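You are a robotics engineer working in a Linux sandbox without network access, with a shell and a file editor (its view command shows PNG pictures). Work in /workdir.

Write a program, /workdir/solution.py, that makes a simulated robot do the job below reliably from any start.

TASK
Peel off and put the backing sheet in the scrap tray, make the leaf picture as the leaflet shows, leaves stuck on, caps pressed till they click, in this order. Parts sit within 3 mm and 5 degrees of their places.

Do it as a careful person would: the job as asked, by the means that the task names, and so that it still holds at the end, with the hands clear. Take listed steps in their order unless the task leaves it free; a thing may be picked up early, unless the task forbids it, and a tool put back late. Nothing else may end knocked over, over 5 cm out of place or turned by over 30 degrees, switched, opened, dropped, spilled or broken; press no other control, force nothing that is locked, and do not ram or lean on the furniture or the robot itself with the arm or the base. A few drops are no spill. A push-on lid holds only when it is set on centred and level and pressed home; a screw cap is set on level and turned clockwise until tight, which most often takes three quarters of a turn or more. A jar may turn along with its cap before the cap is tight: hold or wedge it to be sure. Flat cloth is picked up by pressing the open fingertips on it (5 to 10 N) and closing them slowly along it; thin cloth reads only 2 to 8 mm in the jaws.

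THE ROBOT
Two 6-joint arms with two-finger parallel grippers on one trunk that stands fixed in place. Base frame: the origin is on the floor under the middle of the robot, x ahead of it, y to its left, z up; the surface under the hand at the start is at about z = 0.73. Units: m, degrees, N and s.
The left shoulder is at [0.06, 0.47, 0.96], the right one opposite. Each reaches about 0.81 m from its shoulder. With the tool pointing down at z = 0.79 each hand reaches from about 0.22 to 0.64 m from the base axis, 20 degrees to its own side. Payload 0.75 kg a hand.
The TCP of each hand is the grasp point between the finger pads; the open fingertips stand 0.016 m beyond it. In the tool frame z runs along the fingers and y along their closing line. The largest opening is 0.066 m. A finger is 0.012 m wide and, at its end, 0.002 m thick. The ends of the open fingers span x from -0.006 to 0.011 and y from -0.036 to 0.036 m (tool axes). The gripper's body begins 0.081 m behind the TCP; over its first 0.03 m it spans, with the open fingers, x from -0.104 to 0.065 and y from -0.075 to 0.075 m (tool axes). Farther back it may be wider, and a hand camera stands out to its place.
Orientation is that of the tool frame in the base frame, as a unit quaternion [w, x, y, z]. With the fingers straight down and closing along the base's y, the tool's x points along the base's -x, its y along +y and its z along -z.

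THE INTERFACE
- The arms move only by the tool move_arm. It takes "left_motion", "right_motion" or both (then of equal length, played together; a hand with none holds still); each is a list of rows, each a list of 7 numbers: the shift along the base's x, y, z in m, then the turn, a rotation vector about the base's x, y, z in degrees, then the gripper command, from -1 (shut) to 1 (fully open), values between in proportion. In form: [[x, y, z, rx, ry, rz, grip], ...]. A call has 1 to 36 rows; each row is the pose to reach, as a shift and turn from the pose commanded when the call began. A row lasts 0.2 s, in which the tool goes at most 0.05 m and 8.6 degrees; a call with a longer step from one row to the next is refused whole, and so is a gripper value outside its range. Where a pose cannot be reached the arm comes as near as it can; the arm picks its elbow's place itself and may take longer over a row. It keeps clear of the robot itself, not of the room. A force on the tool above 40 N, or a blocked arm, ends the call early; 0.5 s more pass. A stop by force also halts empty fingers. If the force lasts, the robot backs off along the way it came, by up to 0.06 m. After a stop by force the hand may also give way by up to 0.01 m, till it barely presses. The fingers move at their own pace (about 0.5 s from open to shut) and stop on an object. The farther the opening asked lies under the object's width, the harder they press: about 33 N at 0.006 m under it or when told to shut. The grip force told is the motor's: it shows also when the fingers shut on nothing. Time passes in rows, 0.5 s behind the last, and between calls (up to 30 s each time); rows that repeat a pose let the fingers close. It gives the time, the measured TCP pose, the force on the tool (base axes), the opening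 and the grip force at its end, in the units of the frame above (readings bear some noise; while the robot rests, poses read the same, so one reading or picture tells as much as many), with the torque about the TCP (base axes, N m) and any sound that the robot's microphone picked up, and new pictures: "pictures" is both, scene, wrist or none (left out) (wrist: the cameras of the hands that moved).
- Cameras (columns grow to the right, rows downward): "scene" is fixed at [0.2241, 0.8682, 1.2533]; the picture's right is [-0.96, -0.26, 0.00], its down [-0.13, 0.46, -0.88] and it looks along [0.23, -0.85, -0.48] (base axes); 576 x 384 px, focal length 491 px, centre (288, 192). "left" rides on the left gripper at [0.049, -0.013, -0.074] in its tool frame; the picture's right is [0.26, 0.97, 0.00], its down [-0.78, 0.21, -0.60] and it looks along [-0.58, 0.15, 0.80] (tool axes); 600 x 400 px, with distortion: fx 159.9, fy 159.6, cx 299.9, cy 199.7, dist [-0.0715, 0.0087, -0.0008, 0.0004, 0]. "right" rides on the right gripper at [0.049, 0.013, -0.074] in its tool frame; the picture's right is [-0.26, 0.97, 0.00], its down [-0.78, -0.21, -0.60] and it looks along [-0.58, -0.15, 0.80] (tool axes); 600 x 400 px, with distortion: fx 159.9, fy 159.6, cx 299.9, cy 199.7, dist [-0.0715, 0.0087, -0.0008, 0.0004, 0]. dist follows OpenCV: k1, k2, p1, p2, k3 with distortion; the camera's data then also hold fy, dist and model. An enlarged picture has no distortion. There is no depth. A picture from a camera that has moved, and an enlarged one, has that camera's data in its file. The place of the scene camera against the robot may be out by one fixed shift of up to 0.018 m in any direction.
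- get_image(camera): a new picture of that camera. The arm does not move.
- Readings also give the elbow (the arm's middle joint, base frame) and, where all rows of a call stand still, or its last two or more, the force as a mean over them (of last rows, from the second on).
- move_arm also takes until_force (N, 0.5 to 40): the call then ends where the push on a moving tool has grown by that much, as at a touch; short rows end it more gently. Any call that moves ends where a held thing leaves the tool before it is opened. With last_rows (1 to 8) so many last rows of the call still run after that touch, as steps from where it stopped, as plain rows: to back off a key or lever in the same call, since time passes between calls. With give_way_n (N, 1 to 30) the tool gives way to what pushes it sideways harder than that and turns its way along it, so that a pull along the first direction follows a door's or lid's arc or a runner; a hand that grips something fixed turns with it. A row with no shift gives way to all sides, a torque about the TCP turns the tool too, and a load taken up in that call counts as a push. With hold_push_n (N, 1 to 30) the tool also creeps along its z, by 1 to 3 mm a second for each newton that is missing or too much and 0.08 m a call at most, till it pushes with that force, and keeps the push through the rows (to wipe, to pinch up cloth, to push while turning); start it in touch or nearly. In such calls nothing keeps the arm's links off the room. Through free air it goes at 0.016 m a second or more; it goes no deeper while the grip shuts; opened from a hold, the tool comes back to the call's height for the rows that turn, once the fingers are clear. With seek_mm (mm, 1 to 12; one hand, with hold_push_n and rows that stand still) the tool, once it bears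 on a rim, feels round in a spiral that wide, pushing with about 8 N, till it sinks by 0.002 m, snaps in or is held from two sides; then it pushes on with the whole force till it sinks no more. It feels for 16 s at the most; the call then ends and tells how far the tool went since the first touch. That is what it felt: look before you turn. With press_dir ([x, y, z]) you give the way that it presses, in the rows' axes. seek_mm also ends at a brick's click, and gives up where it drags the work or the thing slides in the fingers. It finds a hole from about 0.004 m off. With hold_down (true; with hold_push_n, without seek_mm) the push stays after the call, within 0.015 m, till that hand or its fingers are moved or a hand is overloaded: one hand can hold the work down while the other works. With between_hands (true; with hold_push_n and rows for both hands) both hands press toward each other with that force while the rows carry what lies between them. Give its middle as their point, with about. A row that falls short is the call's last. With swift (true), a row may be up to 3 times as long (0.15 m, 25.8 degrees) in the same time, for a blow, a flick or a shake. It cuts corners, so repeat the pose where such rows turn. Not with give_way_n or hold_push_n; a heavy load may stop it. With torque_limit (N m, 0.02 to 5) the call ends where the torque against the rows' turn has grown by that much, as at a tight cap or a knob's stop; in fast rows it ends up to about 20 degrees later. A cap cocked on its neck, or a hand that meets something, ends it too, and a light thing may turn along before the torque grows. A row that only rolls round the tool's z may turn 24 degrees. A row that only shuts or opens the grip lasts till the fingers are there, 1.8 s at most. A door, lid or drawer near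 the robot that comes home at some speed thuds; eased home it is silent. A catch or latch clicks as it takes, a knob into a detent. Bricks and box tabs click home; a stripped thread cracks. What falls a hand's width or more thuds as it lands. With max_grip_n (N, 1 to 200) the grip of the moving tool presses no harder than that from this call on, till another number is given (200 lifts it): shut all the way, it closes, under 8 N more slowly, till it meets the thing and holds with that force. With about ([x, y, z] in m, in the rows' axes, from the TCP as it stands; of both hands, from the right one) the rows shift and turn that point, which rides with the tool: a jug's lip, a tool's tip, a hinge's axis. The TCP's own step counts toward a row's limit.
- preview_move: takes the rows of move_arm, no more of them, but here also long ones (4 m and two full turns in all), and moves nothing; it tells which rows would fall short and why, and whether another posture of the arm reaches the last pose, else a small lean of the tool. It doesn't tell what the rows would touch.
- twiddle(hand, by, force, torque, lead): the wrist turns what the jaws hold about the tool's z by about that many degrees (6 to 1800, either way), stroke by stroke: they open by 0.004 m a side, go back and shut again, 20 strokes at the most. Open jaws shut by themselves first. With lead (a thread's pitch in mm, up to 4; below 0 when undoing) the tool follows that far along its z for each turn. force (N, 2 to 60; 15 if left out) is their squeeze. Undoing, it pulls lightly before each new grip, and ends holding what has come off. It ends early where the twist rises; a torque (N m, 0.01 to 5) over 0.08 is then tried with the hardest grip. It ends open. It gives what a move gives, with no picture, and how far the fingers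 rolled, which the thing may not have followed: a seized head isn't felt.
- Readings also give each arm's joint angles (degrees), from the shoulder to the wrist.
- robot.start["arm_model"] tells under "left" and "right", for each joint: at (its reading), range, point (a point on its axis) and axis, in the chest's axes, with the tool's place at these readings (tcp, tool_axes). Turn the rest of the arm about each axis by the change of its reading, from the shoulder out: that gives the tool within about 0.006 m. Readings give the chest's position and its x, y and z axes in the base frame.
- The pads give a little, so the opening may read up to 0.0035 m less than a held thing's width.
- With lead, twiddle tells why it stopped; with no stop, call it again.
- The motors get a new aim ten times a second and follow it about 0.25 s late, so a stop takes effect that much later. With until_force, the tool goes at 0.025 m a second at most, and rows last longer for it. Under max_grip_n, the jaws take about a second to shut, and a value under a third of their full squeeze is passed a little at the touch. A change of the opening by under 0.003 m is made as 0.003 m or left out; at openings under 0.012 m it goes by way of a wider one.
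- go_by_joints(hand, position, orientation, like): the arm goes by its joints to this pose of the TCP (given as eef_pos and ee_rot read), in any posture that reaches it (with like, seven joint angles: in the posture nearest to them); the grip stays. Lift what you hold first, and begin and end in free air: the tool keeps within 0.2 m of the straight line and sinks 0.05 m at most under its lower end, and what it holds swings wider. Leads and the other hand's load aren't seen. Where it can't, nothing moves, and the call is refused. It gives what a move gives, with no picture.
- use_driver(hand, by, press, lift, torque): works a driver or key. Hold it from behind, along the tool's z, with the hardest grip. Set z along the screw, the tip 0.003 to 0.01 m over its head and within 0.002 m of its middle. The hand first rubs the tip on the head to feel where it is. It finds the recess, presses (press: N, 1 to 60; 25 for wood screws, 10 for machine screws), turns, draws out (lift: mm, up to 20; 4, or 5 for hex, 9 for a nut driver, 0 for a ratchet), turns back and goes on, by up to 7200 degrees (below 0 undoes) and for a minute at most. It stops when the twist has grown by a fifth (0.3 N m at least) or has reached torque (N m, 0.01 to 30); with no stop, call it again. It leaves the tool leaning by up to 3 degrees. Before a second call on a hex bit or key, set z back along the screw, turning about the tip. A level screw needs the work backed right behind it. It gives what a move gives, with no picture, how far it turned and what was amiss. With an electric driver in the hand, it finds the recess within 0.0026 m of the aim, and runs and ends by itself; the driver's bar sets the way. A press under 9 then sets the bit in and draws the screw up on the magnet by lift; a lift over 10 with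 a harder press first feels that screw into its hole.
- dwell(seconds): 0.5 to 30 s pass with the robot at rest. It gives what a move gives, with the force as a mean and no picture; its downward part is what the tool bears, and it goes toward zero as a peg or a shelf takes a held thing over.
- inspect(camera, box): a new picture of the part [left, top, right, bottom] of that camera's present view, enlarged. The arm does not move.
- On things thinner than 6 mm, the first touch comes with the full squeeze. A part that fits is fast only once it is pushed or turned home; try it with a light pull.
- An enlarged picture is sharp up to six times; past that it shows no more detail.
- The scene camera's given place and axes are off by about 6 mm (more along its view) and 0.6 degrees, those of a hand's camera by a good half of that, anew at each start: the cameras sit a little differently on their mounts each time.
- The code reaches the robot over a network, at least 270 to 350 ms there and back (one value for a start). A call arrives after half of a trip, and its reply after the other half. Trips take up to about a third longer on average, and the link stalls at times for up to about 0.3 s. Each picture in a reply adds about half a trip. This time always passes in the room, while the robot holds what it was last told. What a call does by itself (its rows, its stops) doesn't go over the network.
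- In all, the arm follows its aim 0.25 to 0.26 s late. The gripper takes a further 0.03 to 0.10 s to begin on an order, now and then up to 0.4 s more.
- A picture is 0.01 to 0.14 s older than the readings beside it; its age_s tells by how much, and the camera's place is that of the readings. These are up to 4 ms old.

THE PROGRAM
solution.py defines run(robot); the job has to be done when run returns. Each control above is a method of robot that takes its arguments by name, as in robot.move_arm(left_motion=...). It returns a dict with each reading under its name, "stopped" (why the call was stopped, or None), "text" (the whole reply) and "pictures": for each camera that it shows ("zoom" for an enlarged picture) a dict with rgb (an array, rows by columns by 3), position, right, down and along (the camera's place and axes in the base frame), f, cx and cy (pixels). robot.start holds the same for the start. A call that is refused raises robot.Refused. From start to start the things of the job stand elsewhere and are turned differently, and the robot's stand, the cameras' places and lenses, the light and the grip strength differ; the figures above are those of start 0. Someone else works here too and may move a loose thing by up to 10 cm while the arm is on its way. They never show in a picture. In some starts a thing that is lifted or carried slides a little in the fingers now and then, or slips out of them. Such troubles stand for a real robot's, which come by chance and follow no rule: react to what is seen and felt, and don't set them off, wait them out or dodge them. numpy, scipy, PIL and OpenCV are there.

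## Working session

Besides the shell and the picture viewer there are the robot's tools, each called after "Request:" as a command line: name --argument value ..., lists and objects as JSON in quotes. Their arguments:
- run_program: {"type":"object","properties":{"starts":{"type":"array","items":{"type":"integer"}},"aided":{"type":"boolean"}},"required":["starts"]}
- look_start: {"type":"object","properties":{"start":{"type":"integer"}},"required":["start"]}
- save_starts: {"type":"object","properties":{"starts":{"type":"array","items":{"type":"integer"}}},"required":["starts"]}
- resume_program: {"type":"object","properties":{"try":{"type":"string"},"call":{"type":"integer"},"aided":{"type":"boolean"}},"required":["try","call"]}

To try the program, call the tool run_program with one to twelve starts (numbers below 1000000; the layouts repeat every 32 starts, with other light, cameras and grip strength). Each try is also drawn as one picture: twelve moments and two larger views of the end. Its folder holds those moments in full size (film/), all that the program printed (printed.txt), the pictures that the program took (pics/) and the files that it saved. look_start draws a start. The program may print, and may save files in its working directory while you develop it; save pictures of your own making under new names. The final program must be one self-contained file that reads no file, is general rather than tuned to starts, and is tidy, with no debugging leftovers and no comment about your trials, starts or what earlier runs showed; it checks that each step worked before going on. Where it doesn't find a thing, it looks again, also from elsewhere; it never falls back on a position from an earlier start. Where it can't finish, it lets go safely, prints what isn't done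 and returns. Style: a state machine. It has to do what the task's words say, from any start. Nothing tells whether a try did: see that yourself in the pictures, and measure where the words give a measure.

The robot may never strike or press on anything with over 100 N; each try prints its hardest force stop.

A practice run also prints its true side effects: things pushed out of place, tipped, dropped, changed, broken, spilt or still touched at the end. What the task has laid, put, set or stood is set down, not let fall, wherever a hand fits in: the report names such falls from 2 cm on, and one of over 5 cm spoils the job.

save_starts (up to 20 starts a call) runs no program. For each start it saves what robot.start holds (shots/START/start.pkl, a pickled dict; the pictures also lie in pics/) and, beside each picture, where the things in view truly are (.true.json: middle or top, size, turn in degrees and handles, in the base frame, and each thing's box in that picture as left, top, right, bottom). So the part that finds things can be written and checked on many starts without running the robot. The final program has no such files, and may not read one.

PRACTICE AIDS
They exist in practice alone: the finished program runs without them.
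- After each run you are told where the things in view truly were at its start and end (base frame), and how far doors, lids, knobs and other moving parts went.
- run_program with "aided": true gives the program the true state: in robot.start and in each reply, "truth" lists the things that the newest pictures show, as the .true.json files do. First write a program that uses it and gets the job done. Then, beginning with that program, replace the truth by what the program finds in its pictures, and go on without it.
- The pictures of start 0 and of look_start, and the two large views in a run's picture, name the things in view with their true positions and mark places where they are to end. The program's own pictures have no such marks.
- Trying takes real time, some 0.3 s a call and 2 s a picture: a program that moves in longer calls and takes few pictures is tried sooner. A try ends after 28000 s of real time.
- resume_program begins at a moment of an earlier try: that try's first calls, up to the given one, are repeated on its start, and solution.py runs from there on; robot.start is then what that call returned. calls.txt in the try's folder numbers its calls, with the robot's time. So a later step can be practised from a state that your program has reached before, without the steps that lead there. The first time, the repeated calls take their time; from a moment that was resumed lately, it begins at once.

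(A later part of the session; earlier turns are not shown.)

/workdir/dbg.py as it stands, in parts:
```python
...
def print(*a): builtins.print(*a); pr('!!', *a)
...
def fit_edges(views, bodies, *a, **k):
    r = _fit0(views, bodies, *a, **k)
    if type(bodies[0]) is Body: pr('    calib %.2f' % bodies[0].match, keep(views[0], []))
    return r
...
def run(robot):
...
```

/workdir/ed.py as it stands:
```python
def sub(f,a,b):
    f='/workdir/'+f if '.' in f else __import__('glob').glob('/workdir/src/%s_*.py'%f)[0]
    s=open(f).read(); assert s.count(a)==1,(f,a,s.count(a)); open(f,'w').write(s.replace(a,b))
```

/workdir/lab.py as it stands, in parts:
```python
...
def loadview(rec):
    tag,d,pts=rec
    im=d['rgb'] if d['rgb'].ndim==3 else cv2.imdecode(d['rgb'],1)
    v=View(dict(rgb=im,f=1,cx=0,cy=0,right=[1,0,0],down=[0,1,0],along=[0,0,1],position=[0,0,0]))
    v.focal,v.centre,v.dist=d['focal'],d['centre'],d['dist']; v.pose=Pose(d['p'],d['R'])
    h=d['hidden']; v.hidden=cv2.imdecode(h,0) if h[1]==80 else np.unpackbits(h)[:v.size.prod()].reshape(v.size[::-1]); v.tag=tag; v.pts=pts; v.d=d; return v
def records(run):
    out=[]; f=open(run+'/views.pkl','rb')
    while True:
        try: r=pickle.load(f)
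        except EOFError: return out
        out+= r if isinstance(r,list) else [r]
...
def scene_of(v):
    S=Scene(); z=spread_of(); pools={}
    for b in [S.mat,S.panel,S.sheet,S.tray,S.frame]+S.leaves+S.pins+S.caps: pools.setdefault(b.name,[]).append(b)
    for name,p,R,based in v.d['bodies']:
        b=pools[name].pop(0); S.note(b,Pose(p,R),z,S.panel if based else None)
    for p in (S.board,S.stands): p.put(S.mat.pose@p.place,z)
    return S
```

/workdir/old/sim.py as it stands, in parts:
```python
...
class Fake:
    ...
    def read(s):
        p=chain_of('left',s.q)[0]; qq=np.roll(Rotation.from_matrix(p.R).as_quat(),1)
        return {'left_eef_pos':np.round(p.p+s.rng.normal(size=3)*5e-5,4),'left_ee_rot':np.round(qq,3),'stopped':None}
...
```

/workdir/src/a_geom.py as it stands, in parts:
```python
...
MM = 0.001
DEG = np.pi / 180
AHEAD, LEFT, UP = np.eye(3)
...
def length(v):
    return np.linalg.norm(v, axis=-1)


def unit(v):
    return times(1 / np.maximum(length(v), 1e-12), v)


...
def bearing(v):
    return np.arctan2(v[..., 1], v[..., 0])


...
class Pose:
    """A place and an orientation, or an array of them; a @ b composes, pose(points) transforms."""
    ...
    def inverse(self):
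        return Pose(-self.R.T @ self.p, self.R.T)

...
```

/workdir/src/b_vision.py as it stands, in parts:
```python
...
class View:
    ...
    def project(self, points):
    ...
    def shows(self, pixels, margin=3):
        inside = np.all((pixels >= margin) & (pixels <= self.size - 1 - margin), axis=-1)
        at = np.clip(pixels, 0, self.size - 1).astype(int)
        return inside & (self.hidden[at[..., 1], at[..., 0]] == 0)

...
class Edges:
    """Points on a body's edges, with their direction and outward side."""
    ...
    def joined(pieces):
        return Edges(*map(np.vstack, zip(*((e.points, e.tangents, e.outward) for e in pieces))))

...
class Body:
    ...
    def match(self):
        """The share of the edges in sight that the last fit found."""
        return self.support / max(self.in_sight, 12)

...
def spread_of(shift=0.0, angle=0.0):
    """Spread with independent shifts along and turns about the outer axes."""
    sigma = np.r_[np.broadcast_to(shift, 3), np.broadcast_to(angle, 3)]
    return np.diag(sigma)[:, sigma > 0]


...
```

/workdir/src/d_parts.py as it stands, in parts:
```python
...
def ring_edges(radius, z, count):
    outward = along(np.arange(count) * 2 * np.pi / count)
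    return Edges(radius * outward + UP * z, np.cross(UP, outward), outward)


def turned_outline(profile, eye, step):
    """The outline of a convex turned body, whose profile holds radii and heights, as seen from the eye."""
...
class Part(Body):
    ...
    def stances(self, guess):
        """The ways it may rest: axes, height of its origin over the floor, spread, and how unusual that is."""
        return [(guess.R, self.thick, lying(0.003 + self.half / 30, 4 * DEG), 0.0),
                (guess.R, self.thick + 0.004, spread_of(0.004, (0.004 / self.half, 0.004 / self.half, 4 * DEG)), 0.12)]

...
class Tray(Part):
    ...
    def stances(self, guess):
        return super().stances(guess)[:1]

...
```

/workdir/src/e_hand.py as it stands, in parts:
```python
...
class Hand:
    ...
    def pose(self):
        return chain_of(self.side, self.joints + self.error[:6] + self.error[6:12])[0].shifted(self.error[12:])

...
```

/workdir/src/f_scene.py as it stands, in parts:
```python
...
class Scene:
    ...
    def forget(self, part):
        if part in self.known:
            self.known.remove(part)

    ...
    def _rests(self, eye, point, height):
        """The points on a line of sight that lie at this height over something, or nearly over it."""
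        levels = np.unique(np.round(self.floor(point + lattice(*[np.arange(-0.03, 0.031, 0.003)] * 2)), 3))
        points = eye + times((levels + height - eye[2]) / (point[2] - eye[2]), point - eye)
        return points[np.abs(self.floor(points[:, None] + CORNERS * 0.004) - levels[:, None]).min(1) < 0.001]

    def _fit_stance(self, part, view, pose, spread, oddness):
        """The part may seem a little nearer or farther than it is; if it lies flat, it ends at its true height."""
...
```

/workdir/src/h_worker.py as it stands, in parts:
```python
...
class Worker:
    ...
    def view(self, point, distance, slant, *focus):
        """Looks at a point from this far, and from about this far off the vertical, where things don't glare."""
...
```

View /tmp/m.png

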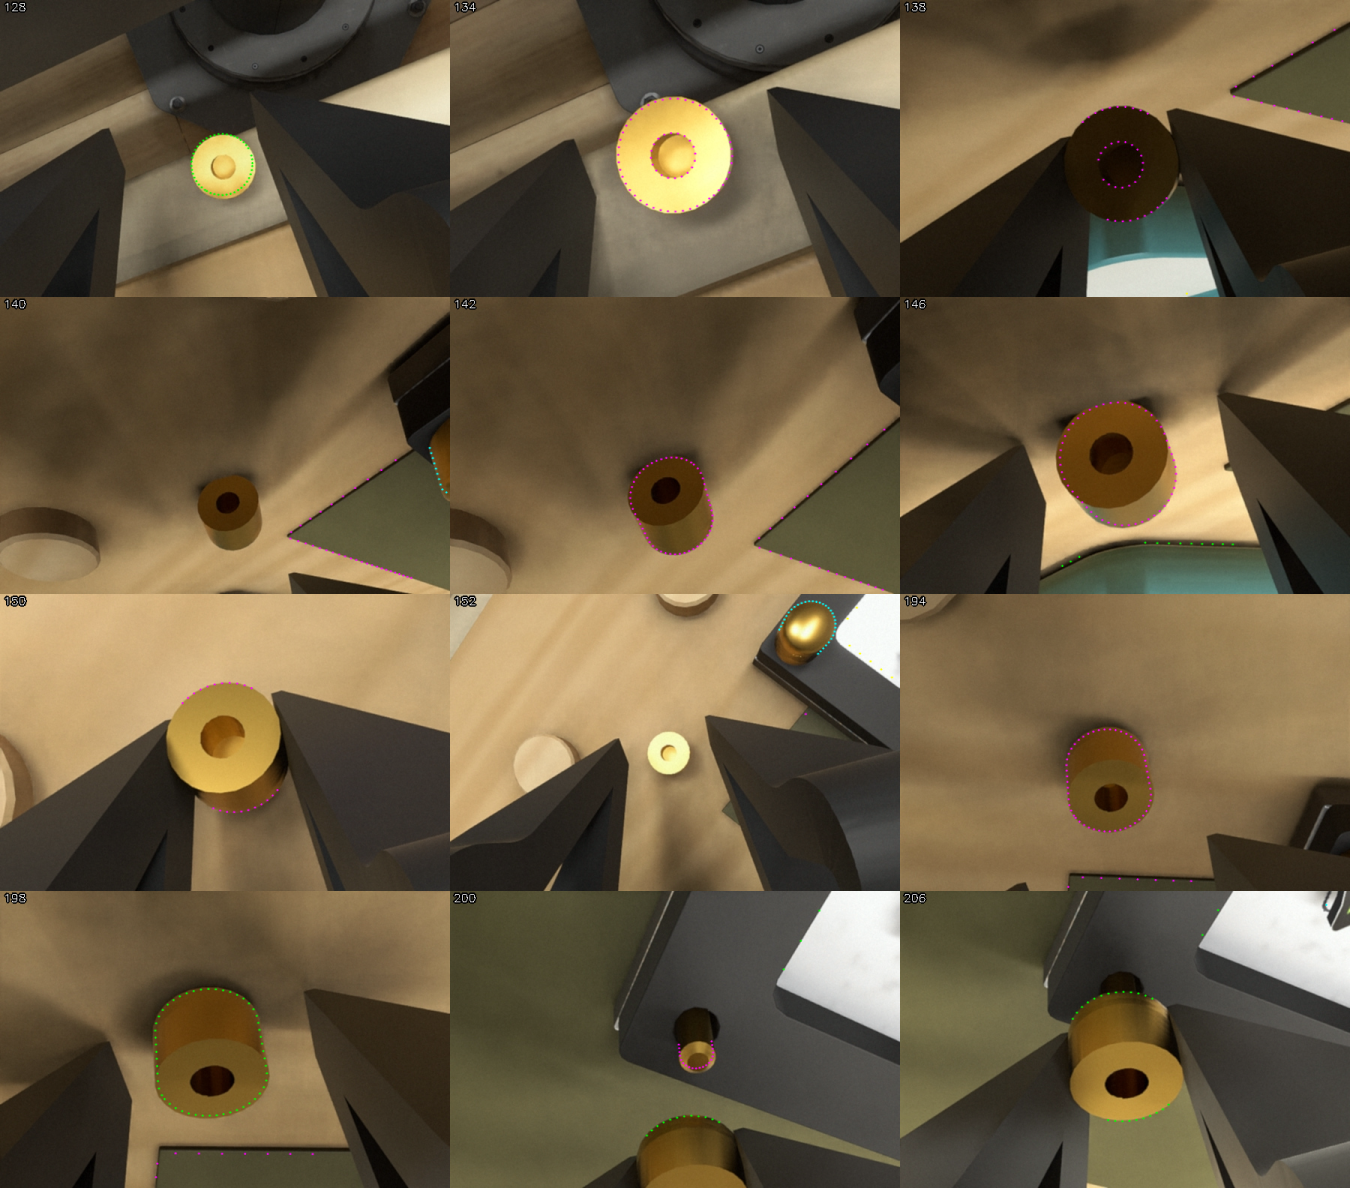

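```bash
cd /workdir; cat > /tmp/e2.py <<'E'
from ed import sub
sub('d','''    def gripped(self, hold):
        """Its pose in the tool frame, once the fingers have shut on it."""''','''    def evidence(self, view):
        """How much the view speaks for or against its present stance, apart from its outline."""
        return 0.0

    def gripped(self, hold):
        """Its pose in the tool frame, once the fingers have shut on it."""''')
sub('d','''class Cap(Part):''','''class Hole(Body):
    """The hole in the open end of a cap; its wall is darker than its rim."""

    half, radius = 0.02, 0.00295
    contrast = np.array([[0.2, 0.8, 0.0, 0.0]])

    def __init__(self, pose):
        super().__init__(pose, spread_of(0.0005), ring_edges(self.radius, 0, 24))


class Cap(Part):''')
sub('d','''    profile, hole = MM * np.array([(7.37, -5.9), (7.37, 3.9), (4.4, 5.9)]), 0.00295
''','''    profile = MM * np.array([(7.37, -5.9), (7.37, 3.9), (4.4, 5.9)])
''')
sub('d','''        edges = turned_outline(self.profile, eye, 0.001)
        return Edges.joined([edges, ring_edges(self.hole, -self.thick, 20)]) if unit(eye)[2] < -0.4 else edges
''','''        return turned_outline(self.profile, eye, 0.001)

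    def evidence(self, view):
        hole = Hole(self.pose @ Pose(-UP * self.thick))
        if unit(hole.pose.inverse()(view.pose.p))[2] > -0.25:
            return 0.0
        fit_edges([view], [hole], tries=4)
        return 0.7 * (hole.match - 0.45) * min(hole.in_sight / 12, 1)
''')
sub('f','''        fit_edges([view], [part], screens=self.known, tries=6)
        if not spread[2].any():''','''        fit_edges([view], [part], screens=self.known, tries=6)
        score = part.support / max(part.in_sight, 36) + part.evidence(view) - oddness
        if not spread[2].any():''')
sub('f','''        return part.match - oddness
''','''        return score
''')
E
python /tmp/e2.py; cat > c8.py <<'E'
import sys,re
from lab import *
import multiprocessing as mp
def work(run):
    R=records(run); out=[]
    L=open(run+'/out.txt').read().split('\n')
    idx=[]
    for a,b in zip(L,L[1:]):
        m=re.match(r'\s+look (\d+)',a)
        if m and ('find cap' in b or 'picked gap 0.01' in b and 'cap' in a): idx.append(int(m.group(1)))
    if len(idx)>30: idx=idx[:30]
    for i in idx:
        v=loadview(R[i]); S=scene_of(v); nxt=scene_of(loadview(R[min(i+1,len(R)-1)]))
        c=[c for c in S.caps+nxt.caps if c.local is not None and c.base is None and (c in S.known or c in nxt.known)]
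        if not c: continue
        cap=min(c,key=lambda c: length(v.project(c.pose.p)-v.size/2)); p=cap.pose
        px=0.0075*v.focal[0]/length(p.p-v.pose.p)
        if px<25 or not v.shows(v.project(p.p)): continue
        for o in S.caps:
            if o in S.known and length(o.pose.p-p.p)<.003: S.forget(o)
        cap=Cap(); res=[]
        for axes,h,sp,odd in cap.stances(p):
            for pt in S._rests(v.pose.p,p.p,h):
                s=S._fit_stance(cap,v,Pose(pt,axes),sp,odd); res.append((s,cap.match,cap.evidence(v),cap.pose.R[:,2],cap.pose.lean/DEG))
        res.sort(key=lambda r:-r[0]); b=res[0]; o=[r for r in res if r[3]@b[3]<.9][0]
        out.append('%s %3d px%3d was l%3.0f -> l%3.0f b%4.0f s%.2f m%.2f e%5.2f | l%3.0f s%.2f m%.2f e%5.2f %s'%(run[5:],i,px,p.lean/DEG,b[4],bearing(b[3])/DEG,*b[:3],o[4],*o[:3],'' if b[3]@p.R[:,2]>.9 else 'CHANGED'))
    return out
with mp.Pool(2) as P:
    for o in P.map(work,['runs/'+r for r in sys.argv[1:]]): print('\n'.join(o))
E
time python c8.py 039_start4 039_start28 038_start23 039_start12 039_start10 039_start1
```

```text
039_start4  98 px 48 was l 90 -> l 90 b-172 s0.57 m0.65 e 0.00 | l 43 s0.44 m0.57 e 0.00 
039_start4 102 px 73 was l 90 -> l 90 b-172 s0.59 m0.67 e 0.00 | l 39 s0.48 m0.61 e 0.00 
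039_start4 108 px 29 was l 90 -> l 90 b 126 s0.63 m0.71 e 0.00 | l 90 s0.41 m0.49 e 0.00 
039_start4 110 px 46 was l 90 -> l 90 b 126 s0.77 m0.85 e 0.00 | l 31 s0.44 m0.57 e 0.00 
039_start4 114 px 74 was l 90 -> l 90 b 127 s0.55 m0.63 e 0.00 | l  0 s0.35 m0.35 e 0.00 
039_start4 120 px 29 was l  0 -> l  0 b   0 s0.83 m0.83 e 0.00 | l180 s0.48 m0.83 e-0.32 
039_start4 122 px 37 was l  0 -> l180 b   0 s1.04 m0.76 e 0.17 | l  0 s0.76 m0.76 e 0.00 CHANGED
039_start4 126 px 73 was l  0 -> l180 b   0 s1.09 m0.77 e 0.19 | l  0 s0.76 m0.76 e 0.00 CHANGED
039_start4 160 px 41 was l  0 -> l  0 b   0 s0.80 m0.80 e 0.00 | l180 s0.45 m0.79 e-0.31 
039_start4 164 px 72 was l  0 -> l  0 b   0 s0.80 m0.80 e 0.00 | l180 s0.48 m0.80 e-0.28 
039_start4 172 px 39 was l  0 -> l  0 b   0 s0.82 m0.82 e 0.00 | l180 s0.49 m0.83 e-0.32 
039_start4 176 px 73 was l  0 -> l  0 b   0 s0.74 m0.74 e 0.00 | l180 s0.37 m0.72 e-0.32 
039_start4 192 px 34 was l  0 -> l  0 b   0 s0.82 m0.82 e 0.00 | l180 s0.48 m0.82 e-0.31 
039_start4 196 px 73 was l  0 -> l  0 b   0 s0.84 m0.84 e 0.00 | l180 s0.50 m0.83 e-0.30 
039_start4 202 px 25 was l  0 -> l  0 b   0 s0.72 m0.72 e 0.00 | l180 s0.44 m0.71 e-0.25 
039_start4 204 px 40 was l  0 -> l  0 b   0 s0.82 m0.82 e 0.00 | l180 s0.58 m0.83 e-0.21 
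039_start4 208 px 72 was l  0 -> l  0 b   0 s0.77 m0.77 e 0.00 | l180 s0.50 m0.76 e-0.24 
039_start4 227 px 35 was l  0 -> l180 b   0 s1.01 m0.76 e 0.22 | l  0 s0.77 m0.77 e 0.00 CHANGED
039_start4 231 px 73 was l  0 -> l180 b   0 s1.11 m0.79 e 0.21 | l  0 s0.80 m0.80 e 0.00 CHANGED
039_start4 259 px 36 was l  0 -> l180 b   0 s1.10 m0.81 e 0.24 | l  0 s0.82 m0.82 e 0.00 CHANGED
039_start4 263 px 73 was l  0 -> l180 b   0 s1.10 m0.78 e 0.20 | l  0 s0.78 m0.78 e 0.00 CHANGED
039_start4 293 px 37 was l  0 -> l180 b   0 s1.11 m0.82 e 0.22 | l  0 s0.83 m0.83 e 0.00 CHANGED
039_start4 297 px 74 was l  0 -> l180 b   0 s1.14 m0.82 e 0.18 | l  0 s0.82 m0.82 e 0.00 CHANGED
039_start4 333 px 37 was l  0 -> l180 b   0 s1.12 m0.82 e 0.20 | l  0 s0.82 m0.82 e 0.00 CHANGED
039_start4 337 px 73 was l  0 -> l180 b   0 s1.13 m0.81 e 0.17 | l  0 s0.82 m0.82 e 0.00 CHANGED
039_start28 100 px 37 was l  0 -> l  0 b   0 s0.83 m0.83 e 0.00 | l180 s0.53 m0.84 e-0.28 
039_start28 104 px 47 was l  0 -> l  0 b   0 s0.74 m0.74 e 0.00 | l 29 s0.38 m0.51 e 0.00 
039_start28 108 px 69 was l  0 -> l  0 b   0 s0.77 m0.77 e 0.00 | l180 s0.49 m0.81 e-0.29 
039_start28 116 px 39 was l  0 -> l  0 b   0 s0.71 m0.71 e 0.00 | l 35 s0.43 m0.56 e 0.00 
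039_start28 120 px 68 was l  0 -> l  0 b   0 s0.71 m0.71 e 0.00 | l 27 s0.39 m0.52 e 0.00 
039_start28 128 px 39 was l  0 -> l180 b   0 s0.53 m0.54 e 0.23 | l  0 s0.37 m0.37 e 0.00 CHANGED
039_start28 130 px 39 was l180 -> l180 b   0 s0.58 m0.45 e 0.23 | l  0 s0.43 m0.43 e 0.00 
039_start28 134 px 70 was l180 -> l180 b   0 s0.66 m0.66 e 0.28 | l  0 s0.64 m0.64 e 0.00 
039_start28 140 px 35 was l 90 -> l 90 b -42 s0.76 m0.77 e 0.29 | l 90 s0.67 m0.75 e 0.00 CHANGED
039_start28 142 px 44 was l 90 -> l 90 b -42 s0.81 m0.80 e 0.26 | l 90 s0.70 m0.78 e 0.00 CHANGED
039_start28 146 px 70 was l 90 -> l 90 b -42 s0.72 m0.57 e 0.36 | l 90 s0.50 m0.58 e 0.00 CHANGED
039_start28 156 px 39 was l180 -> l  0 b   0 s0.03 m0.08 e 0.00 | l 90 s-0.01 m0.09 e 0.00 CHANGED
039_start28 170 px 42 was l  0 -> l  0 b   0 s0.70 m0.70 e 0.00 | l180 s0.47 m0.72 e-0.24 
039_start28 174 px 68 was l  0 -> l  0 b   0 s0.70 m0.70 e 0.00 | l 30 s0.42 m0.55 e 0.00 
039_start28 194 px 52 was l  0 -> l180 b   0 s1.10 m0.81 e 0.34 | l  0 s0.81 m0.81 e 0.00 CHANGED
039_start28 198 px 71 was l  0 -> l180 b   0 s1.08 m0.79 e 0.31 | l  0 s0.87 m0.87 e 0.00 CHANGED
039_start28 232 px 38 was l180 -> l  0 b   0 s0.01 m0.03 e 0.00 | l 90 s-0.05 m0.04 e 0.00 CHANGED
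039_start28 236 px 49 was l  0 -> l180 b   0 s1.04 m0.79 e 0.28 | l  0 s0.78 m0.78 e 0.00 CHANGED
039_start28 240 px 70 was l  0 -> l180 b   0 s1.04 m0.76 e 0.31 | l  0 s0.87 m0.87 e 0.00 CHANGED
039_start28 272 px 39 was l180 -> l  0 b   0 s0.01 m0.03 e 0.00 | l 90 s-0.03 m0.07 e 0.00 CHANGED
038_start23 110 px 40 was l 90 -> l 90 b-177 s0.62 m0.70 e 0.00 | l 90 s0.46 m0.54 e 0.00 
038_start23 114 px 71 was l 90 -> l 90 b-177 s0.65 m0.73 e 0.00 | l 90 s0.29 m0.37 e 0.00 
038_start23 120 px 25 was l 90 -> l 90 b-140 s0.61 m0.69 e 0.00 | l 90 s0.38 m0.46 e 0.00 
038_start23 122 px 42 was l 90 -> l 90 b-141 s0.77 m0.85 e 0.00 | l 90 s0.47 m0.85 e-0.31 
038_start23 126 px 71 was l 90 -> l 90 b-141 s0.54 m0.62 e 0.00 | l  0 s0.30 m0.30 e 0.00 
038_start23 132 px 26 was l  0 -> l  0 b   0 s0.76 m0.76 e 0.00 | l180 s0.42 m0.76 e-0.32 
038_start23 134 px 36 was l  0 -> l  0 b   0 s0.74 m0.74 e 0.00 | l180 s0.63 m0.76 e-0.14 
038_start23 138 px 71 was l  0 -> l  0 b   0 s0.69 m0.69 e 0.00 | l180 s0.42 m0.69 e-0.24 
038_start23 152 px 45 was l  0 -> l  0 b   0 s0.88 m0.88 e 0.00 | l180 s0.58 m0.88 e-0.26 
038_start23 156 px 74 was l  0 -> l  0 b   0 s0.78 m0.78 e 0.00 | l180 s0.58 m0.78 e-0.18 
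038_start23 182 px 41 was l  0 -> l  0 b   0 s0.75 m0.75 e 0.00 | l 90 s0.27 m0.35 e 0.00 
038_start23 186 px 70 was l  0 -> l  0 b   0 s0.71 m0.71 e 0.00 | l 90 s0.38 m0.46 e 0.00 
038_start23 196 px 43 was l  0 -> l  0 b   0 s0.82 m0.82 e 0.00 | l 90 s0.38 m0.46 e 0.00 
038_start23 200 px 74 was l  0 -> l  0 b   0 s0.73 m0.73 e 0.00 | l 90 s0.46 m0.54 e 0.00 
038_start23 206 px 30 was l  0 -> l  0 b   0 s0.84 m0.84 e 0.00 | l180 s0.48 m0.82 e-0.32 
038_start23 208 px 42 was l  0 -> l  0 b   0 s0.87 m0.87 e 0.00 | l180 s0.59 m0.87 e-0.24 
038_start23 212 px 73 was l  0 -> l  0 b   0 s0.82 m0.82 e 0.00 | l180 s0.58 m0.81 e-0.21 
038_start23 235 px 37 was l  0 -> l  0 b   0 s0.84 m0.84 e 0.00 | l180 s0.55 m0.83 e-0.26 
038_start23 239 px 72 was l  0 -> l  0 b   0 s0.79 m0.79 e 0.00 | l180 s0.45 m0.80 e-0.31 
039_start12 114 px 49 was l 34 -> l 35 b 178 s0.57 m0.77 e 0.00 | l 29 s0.47 m0.68 e 0.00 
039_start12 116 px 42 was l 34 -> l 37 b 178 s0.55 m0.68 e 0.00 | l  0 s0.41 m0.41 e 0.00 
039_start12 120 px 66 was l 36 -> l 36 b 178 s0.63 m0.76 e 0.00 | l 20 s0.52 m0.65 e 0.00 
039_start12 126 px 26 was l  0 -> l  0 b   0 s0.59 m0.59 e 0.00 | l 27 s0.33 m0.46 e 0.00 
039_start12 128 px 48 was l  0 -> l  0 b   0 s0.85 m0.85 e 0.00 | l180 s0.52 m0.84 e-0.29 
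039_start12 132 px 69 was l  0 -> l  0 b   0 s0.84 m0.84 e 0.00 | l180 s0.57 m0.84 e-0.25 
039_start12 144 px 37 was l  0 -> l  0 b   0 s0.78 m0.78 e 0.00 | l 35 s0.52 m0.65 e 0.00 
039_start12 148 px 67 was l  0 -> l  0 b   0 s0.77 m0.77 e 0.00 | l 40 s0.46 m0.59 e 0.00 
039_start12 158 px 39 was l  0 -> l  0 b   0 s0.94 m0.94 e 0.00 | l180 s0.63 m0.94 e-0.27 
039_start12 162 px 68 was l  0 -> l  0 b   0 s0.80 m0.80 e 0.00 | l180 s0.44 m0.78 e-0.32 
039_start12 172 px 48 was l  0 -> l  0 b   0 s0.70 m0.70 e 0.00 | l 90 s0.35 m0.43 e 0.00 
039_start12 176 px 67 was l  0 -> l  0 b   0 s0.64 m0.64 e 0.00 | l 90 s0.35 m0.43 e 0.00 
039_start10 148 px 45 was l  0 -> l  0 b   0 s0.81 m0.81 e 0.00 | l180 s0.48 m0.81 e-0.31 
039_start10 152 px 71 was l  0 -> l  0 b   0 s0.77 m0.77 e 0.00 | l180 s0.46 m0.78 e-0.30 
039_start10 164 px 43 was l  0 -> l  0 b   0 s0.77 m0.77 e 0.00 | l180 s0.44 m0.75 e-0.27 
039_start10 168 px 73 was l  0 -> l  0 b   0 s0.68 m0.68 e 0.00 | l 90 s0.34 m0.42 e 0.00 
039_start10 178 px 36 was l  0 -> l  0 b   0 s0.83 m0.83 e 0.00 | l180 s0.49 m0.84 e-0.32 
039_start10 182 px 74 was l  0 -> l  0 b   0 s0.77 m0.77 e 0.00 | l180 s0.44 m0.75 e-0.28 
039_start10 188 px 25 was l  0 -> l  0 b   0 s0.78 m0.78 e 0.00 | l180 s0.50 m0.78 e-0.25 
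039_start10 190 px 53 was l  0 -> l  0 b   0 s0.81 m0.81 e 0.00 | l180 s0.50 m0.81 e-0.29 
039_start10 194 px 70 was l  0 -> l  0 b   0 s0.67 m0.67 e 0.00 | l180 s0.32 m0.63 e-0.28 
039_start10 213 px 48 was l  0 -> l  0 b   0 s0.76 m0.76 e 0.00 | l 90 s0.53 m0.61 e 0.00 
039_start10 217 px 72 was l  0 -> l  0 b   0 s0.68 m0.68 e 0.00 | l 90 s0.35 m0.43 e 0.00 
039_start1 114 px 39 was l  0 -> l  0 b   0 s0.59 m0.59 e 0.00 | l 32 s0.38 m0.51 e 0.00 
039_start1 118 px 72 was l  0 -> l  0 b   0 s0.63 m0.63 e 0.00 | l180 s0.42 m0.59 e-0.16 
039_start1 136 px 41 was l  0 -> l  0 b   0 s0.69 m0.69 e 0.00 | l 34 s0.44 m0.57 e 0.00 
039_start1 140 px 73 was l  0 -> l  0 b   0 s0.75 m0.75 e 0.00 | l180 s0.41 m0.75 e-0.31 
039_start1 152 px 41 was l  0 -> l  0 b   0 s0.87 m0.87 e 0.00 | l180 s0.57 m0.86 e-0.26 
039_start1 156 px 72 was l  0 -> l  0 b   0 s0.81 m0.81 e 0.00 | l180 s0.44 m0.78 e-0.32 
039_start1 166 px 44 was l  0 -> l  0 b   0 s0.66 m0.66 e 0.00 | l 90 s0.47 m0.55 e 0.00 
039_start1 170 px 74 was l  0 -> l  0 b   0 s0.62 m0.62 e 0.00 | l 90 s0.30 m0.38 e 0.00 
real	0m31.691s
user	1m0.929s
sys	0m0.212s
```

```bash
cd /workdir && ls && wc -l src/*.py && cat build.sh ed.py lg.sh
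```

```text
__pycache__
build.sh
c1.py
c2.py
c3.py
c4.py
c5.py
c6.py
c7.py
c8.py
caps.py
dbg.py
ed.py
exp.py
lab.py
lg.sh
old
pics
runs
shots
solution.py
src
start0
t1.py
t2.py
tab.py
vv.py
  171 src/a_geom.py
  256 src/b_vision.py
   52 src/c_grip.py
  384 src/d_parts.py
  231 src/e_hand.py
  190 src/f_scene.py
  157 src/g_plan.py
  287 src/h_worker.py
  241 src/i_job.py
 1969 total
#!/bin/bash
cd /workdir; python - "$@" <<'P'
import sys,glob
parts=[open(f).read().strip('\n') for f in sorted(glob.glob('src/[a-y]_*.py'))+sys.argv[1:]]
open('solution.py','w').write('\n\n\n'.join(parts)+'\n')
P
python -m py_compile solution.py
def sub(f,a,b):
    f='/workdir/'+f if '.' in f else __import__('glob').glob('/workdir/src/%s_*.py'%f)[0]
    s=open(f).read(); assert s.count(a)==1,(f,a,s.count(a)); open(f,'w').write(s.replace(a,b))
#!/bin/bash
grep -v -E " look |nofind" runs/$1/out.txt | cut -c1-${2:-190}
```

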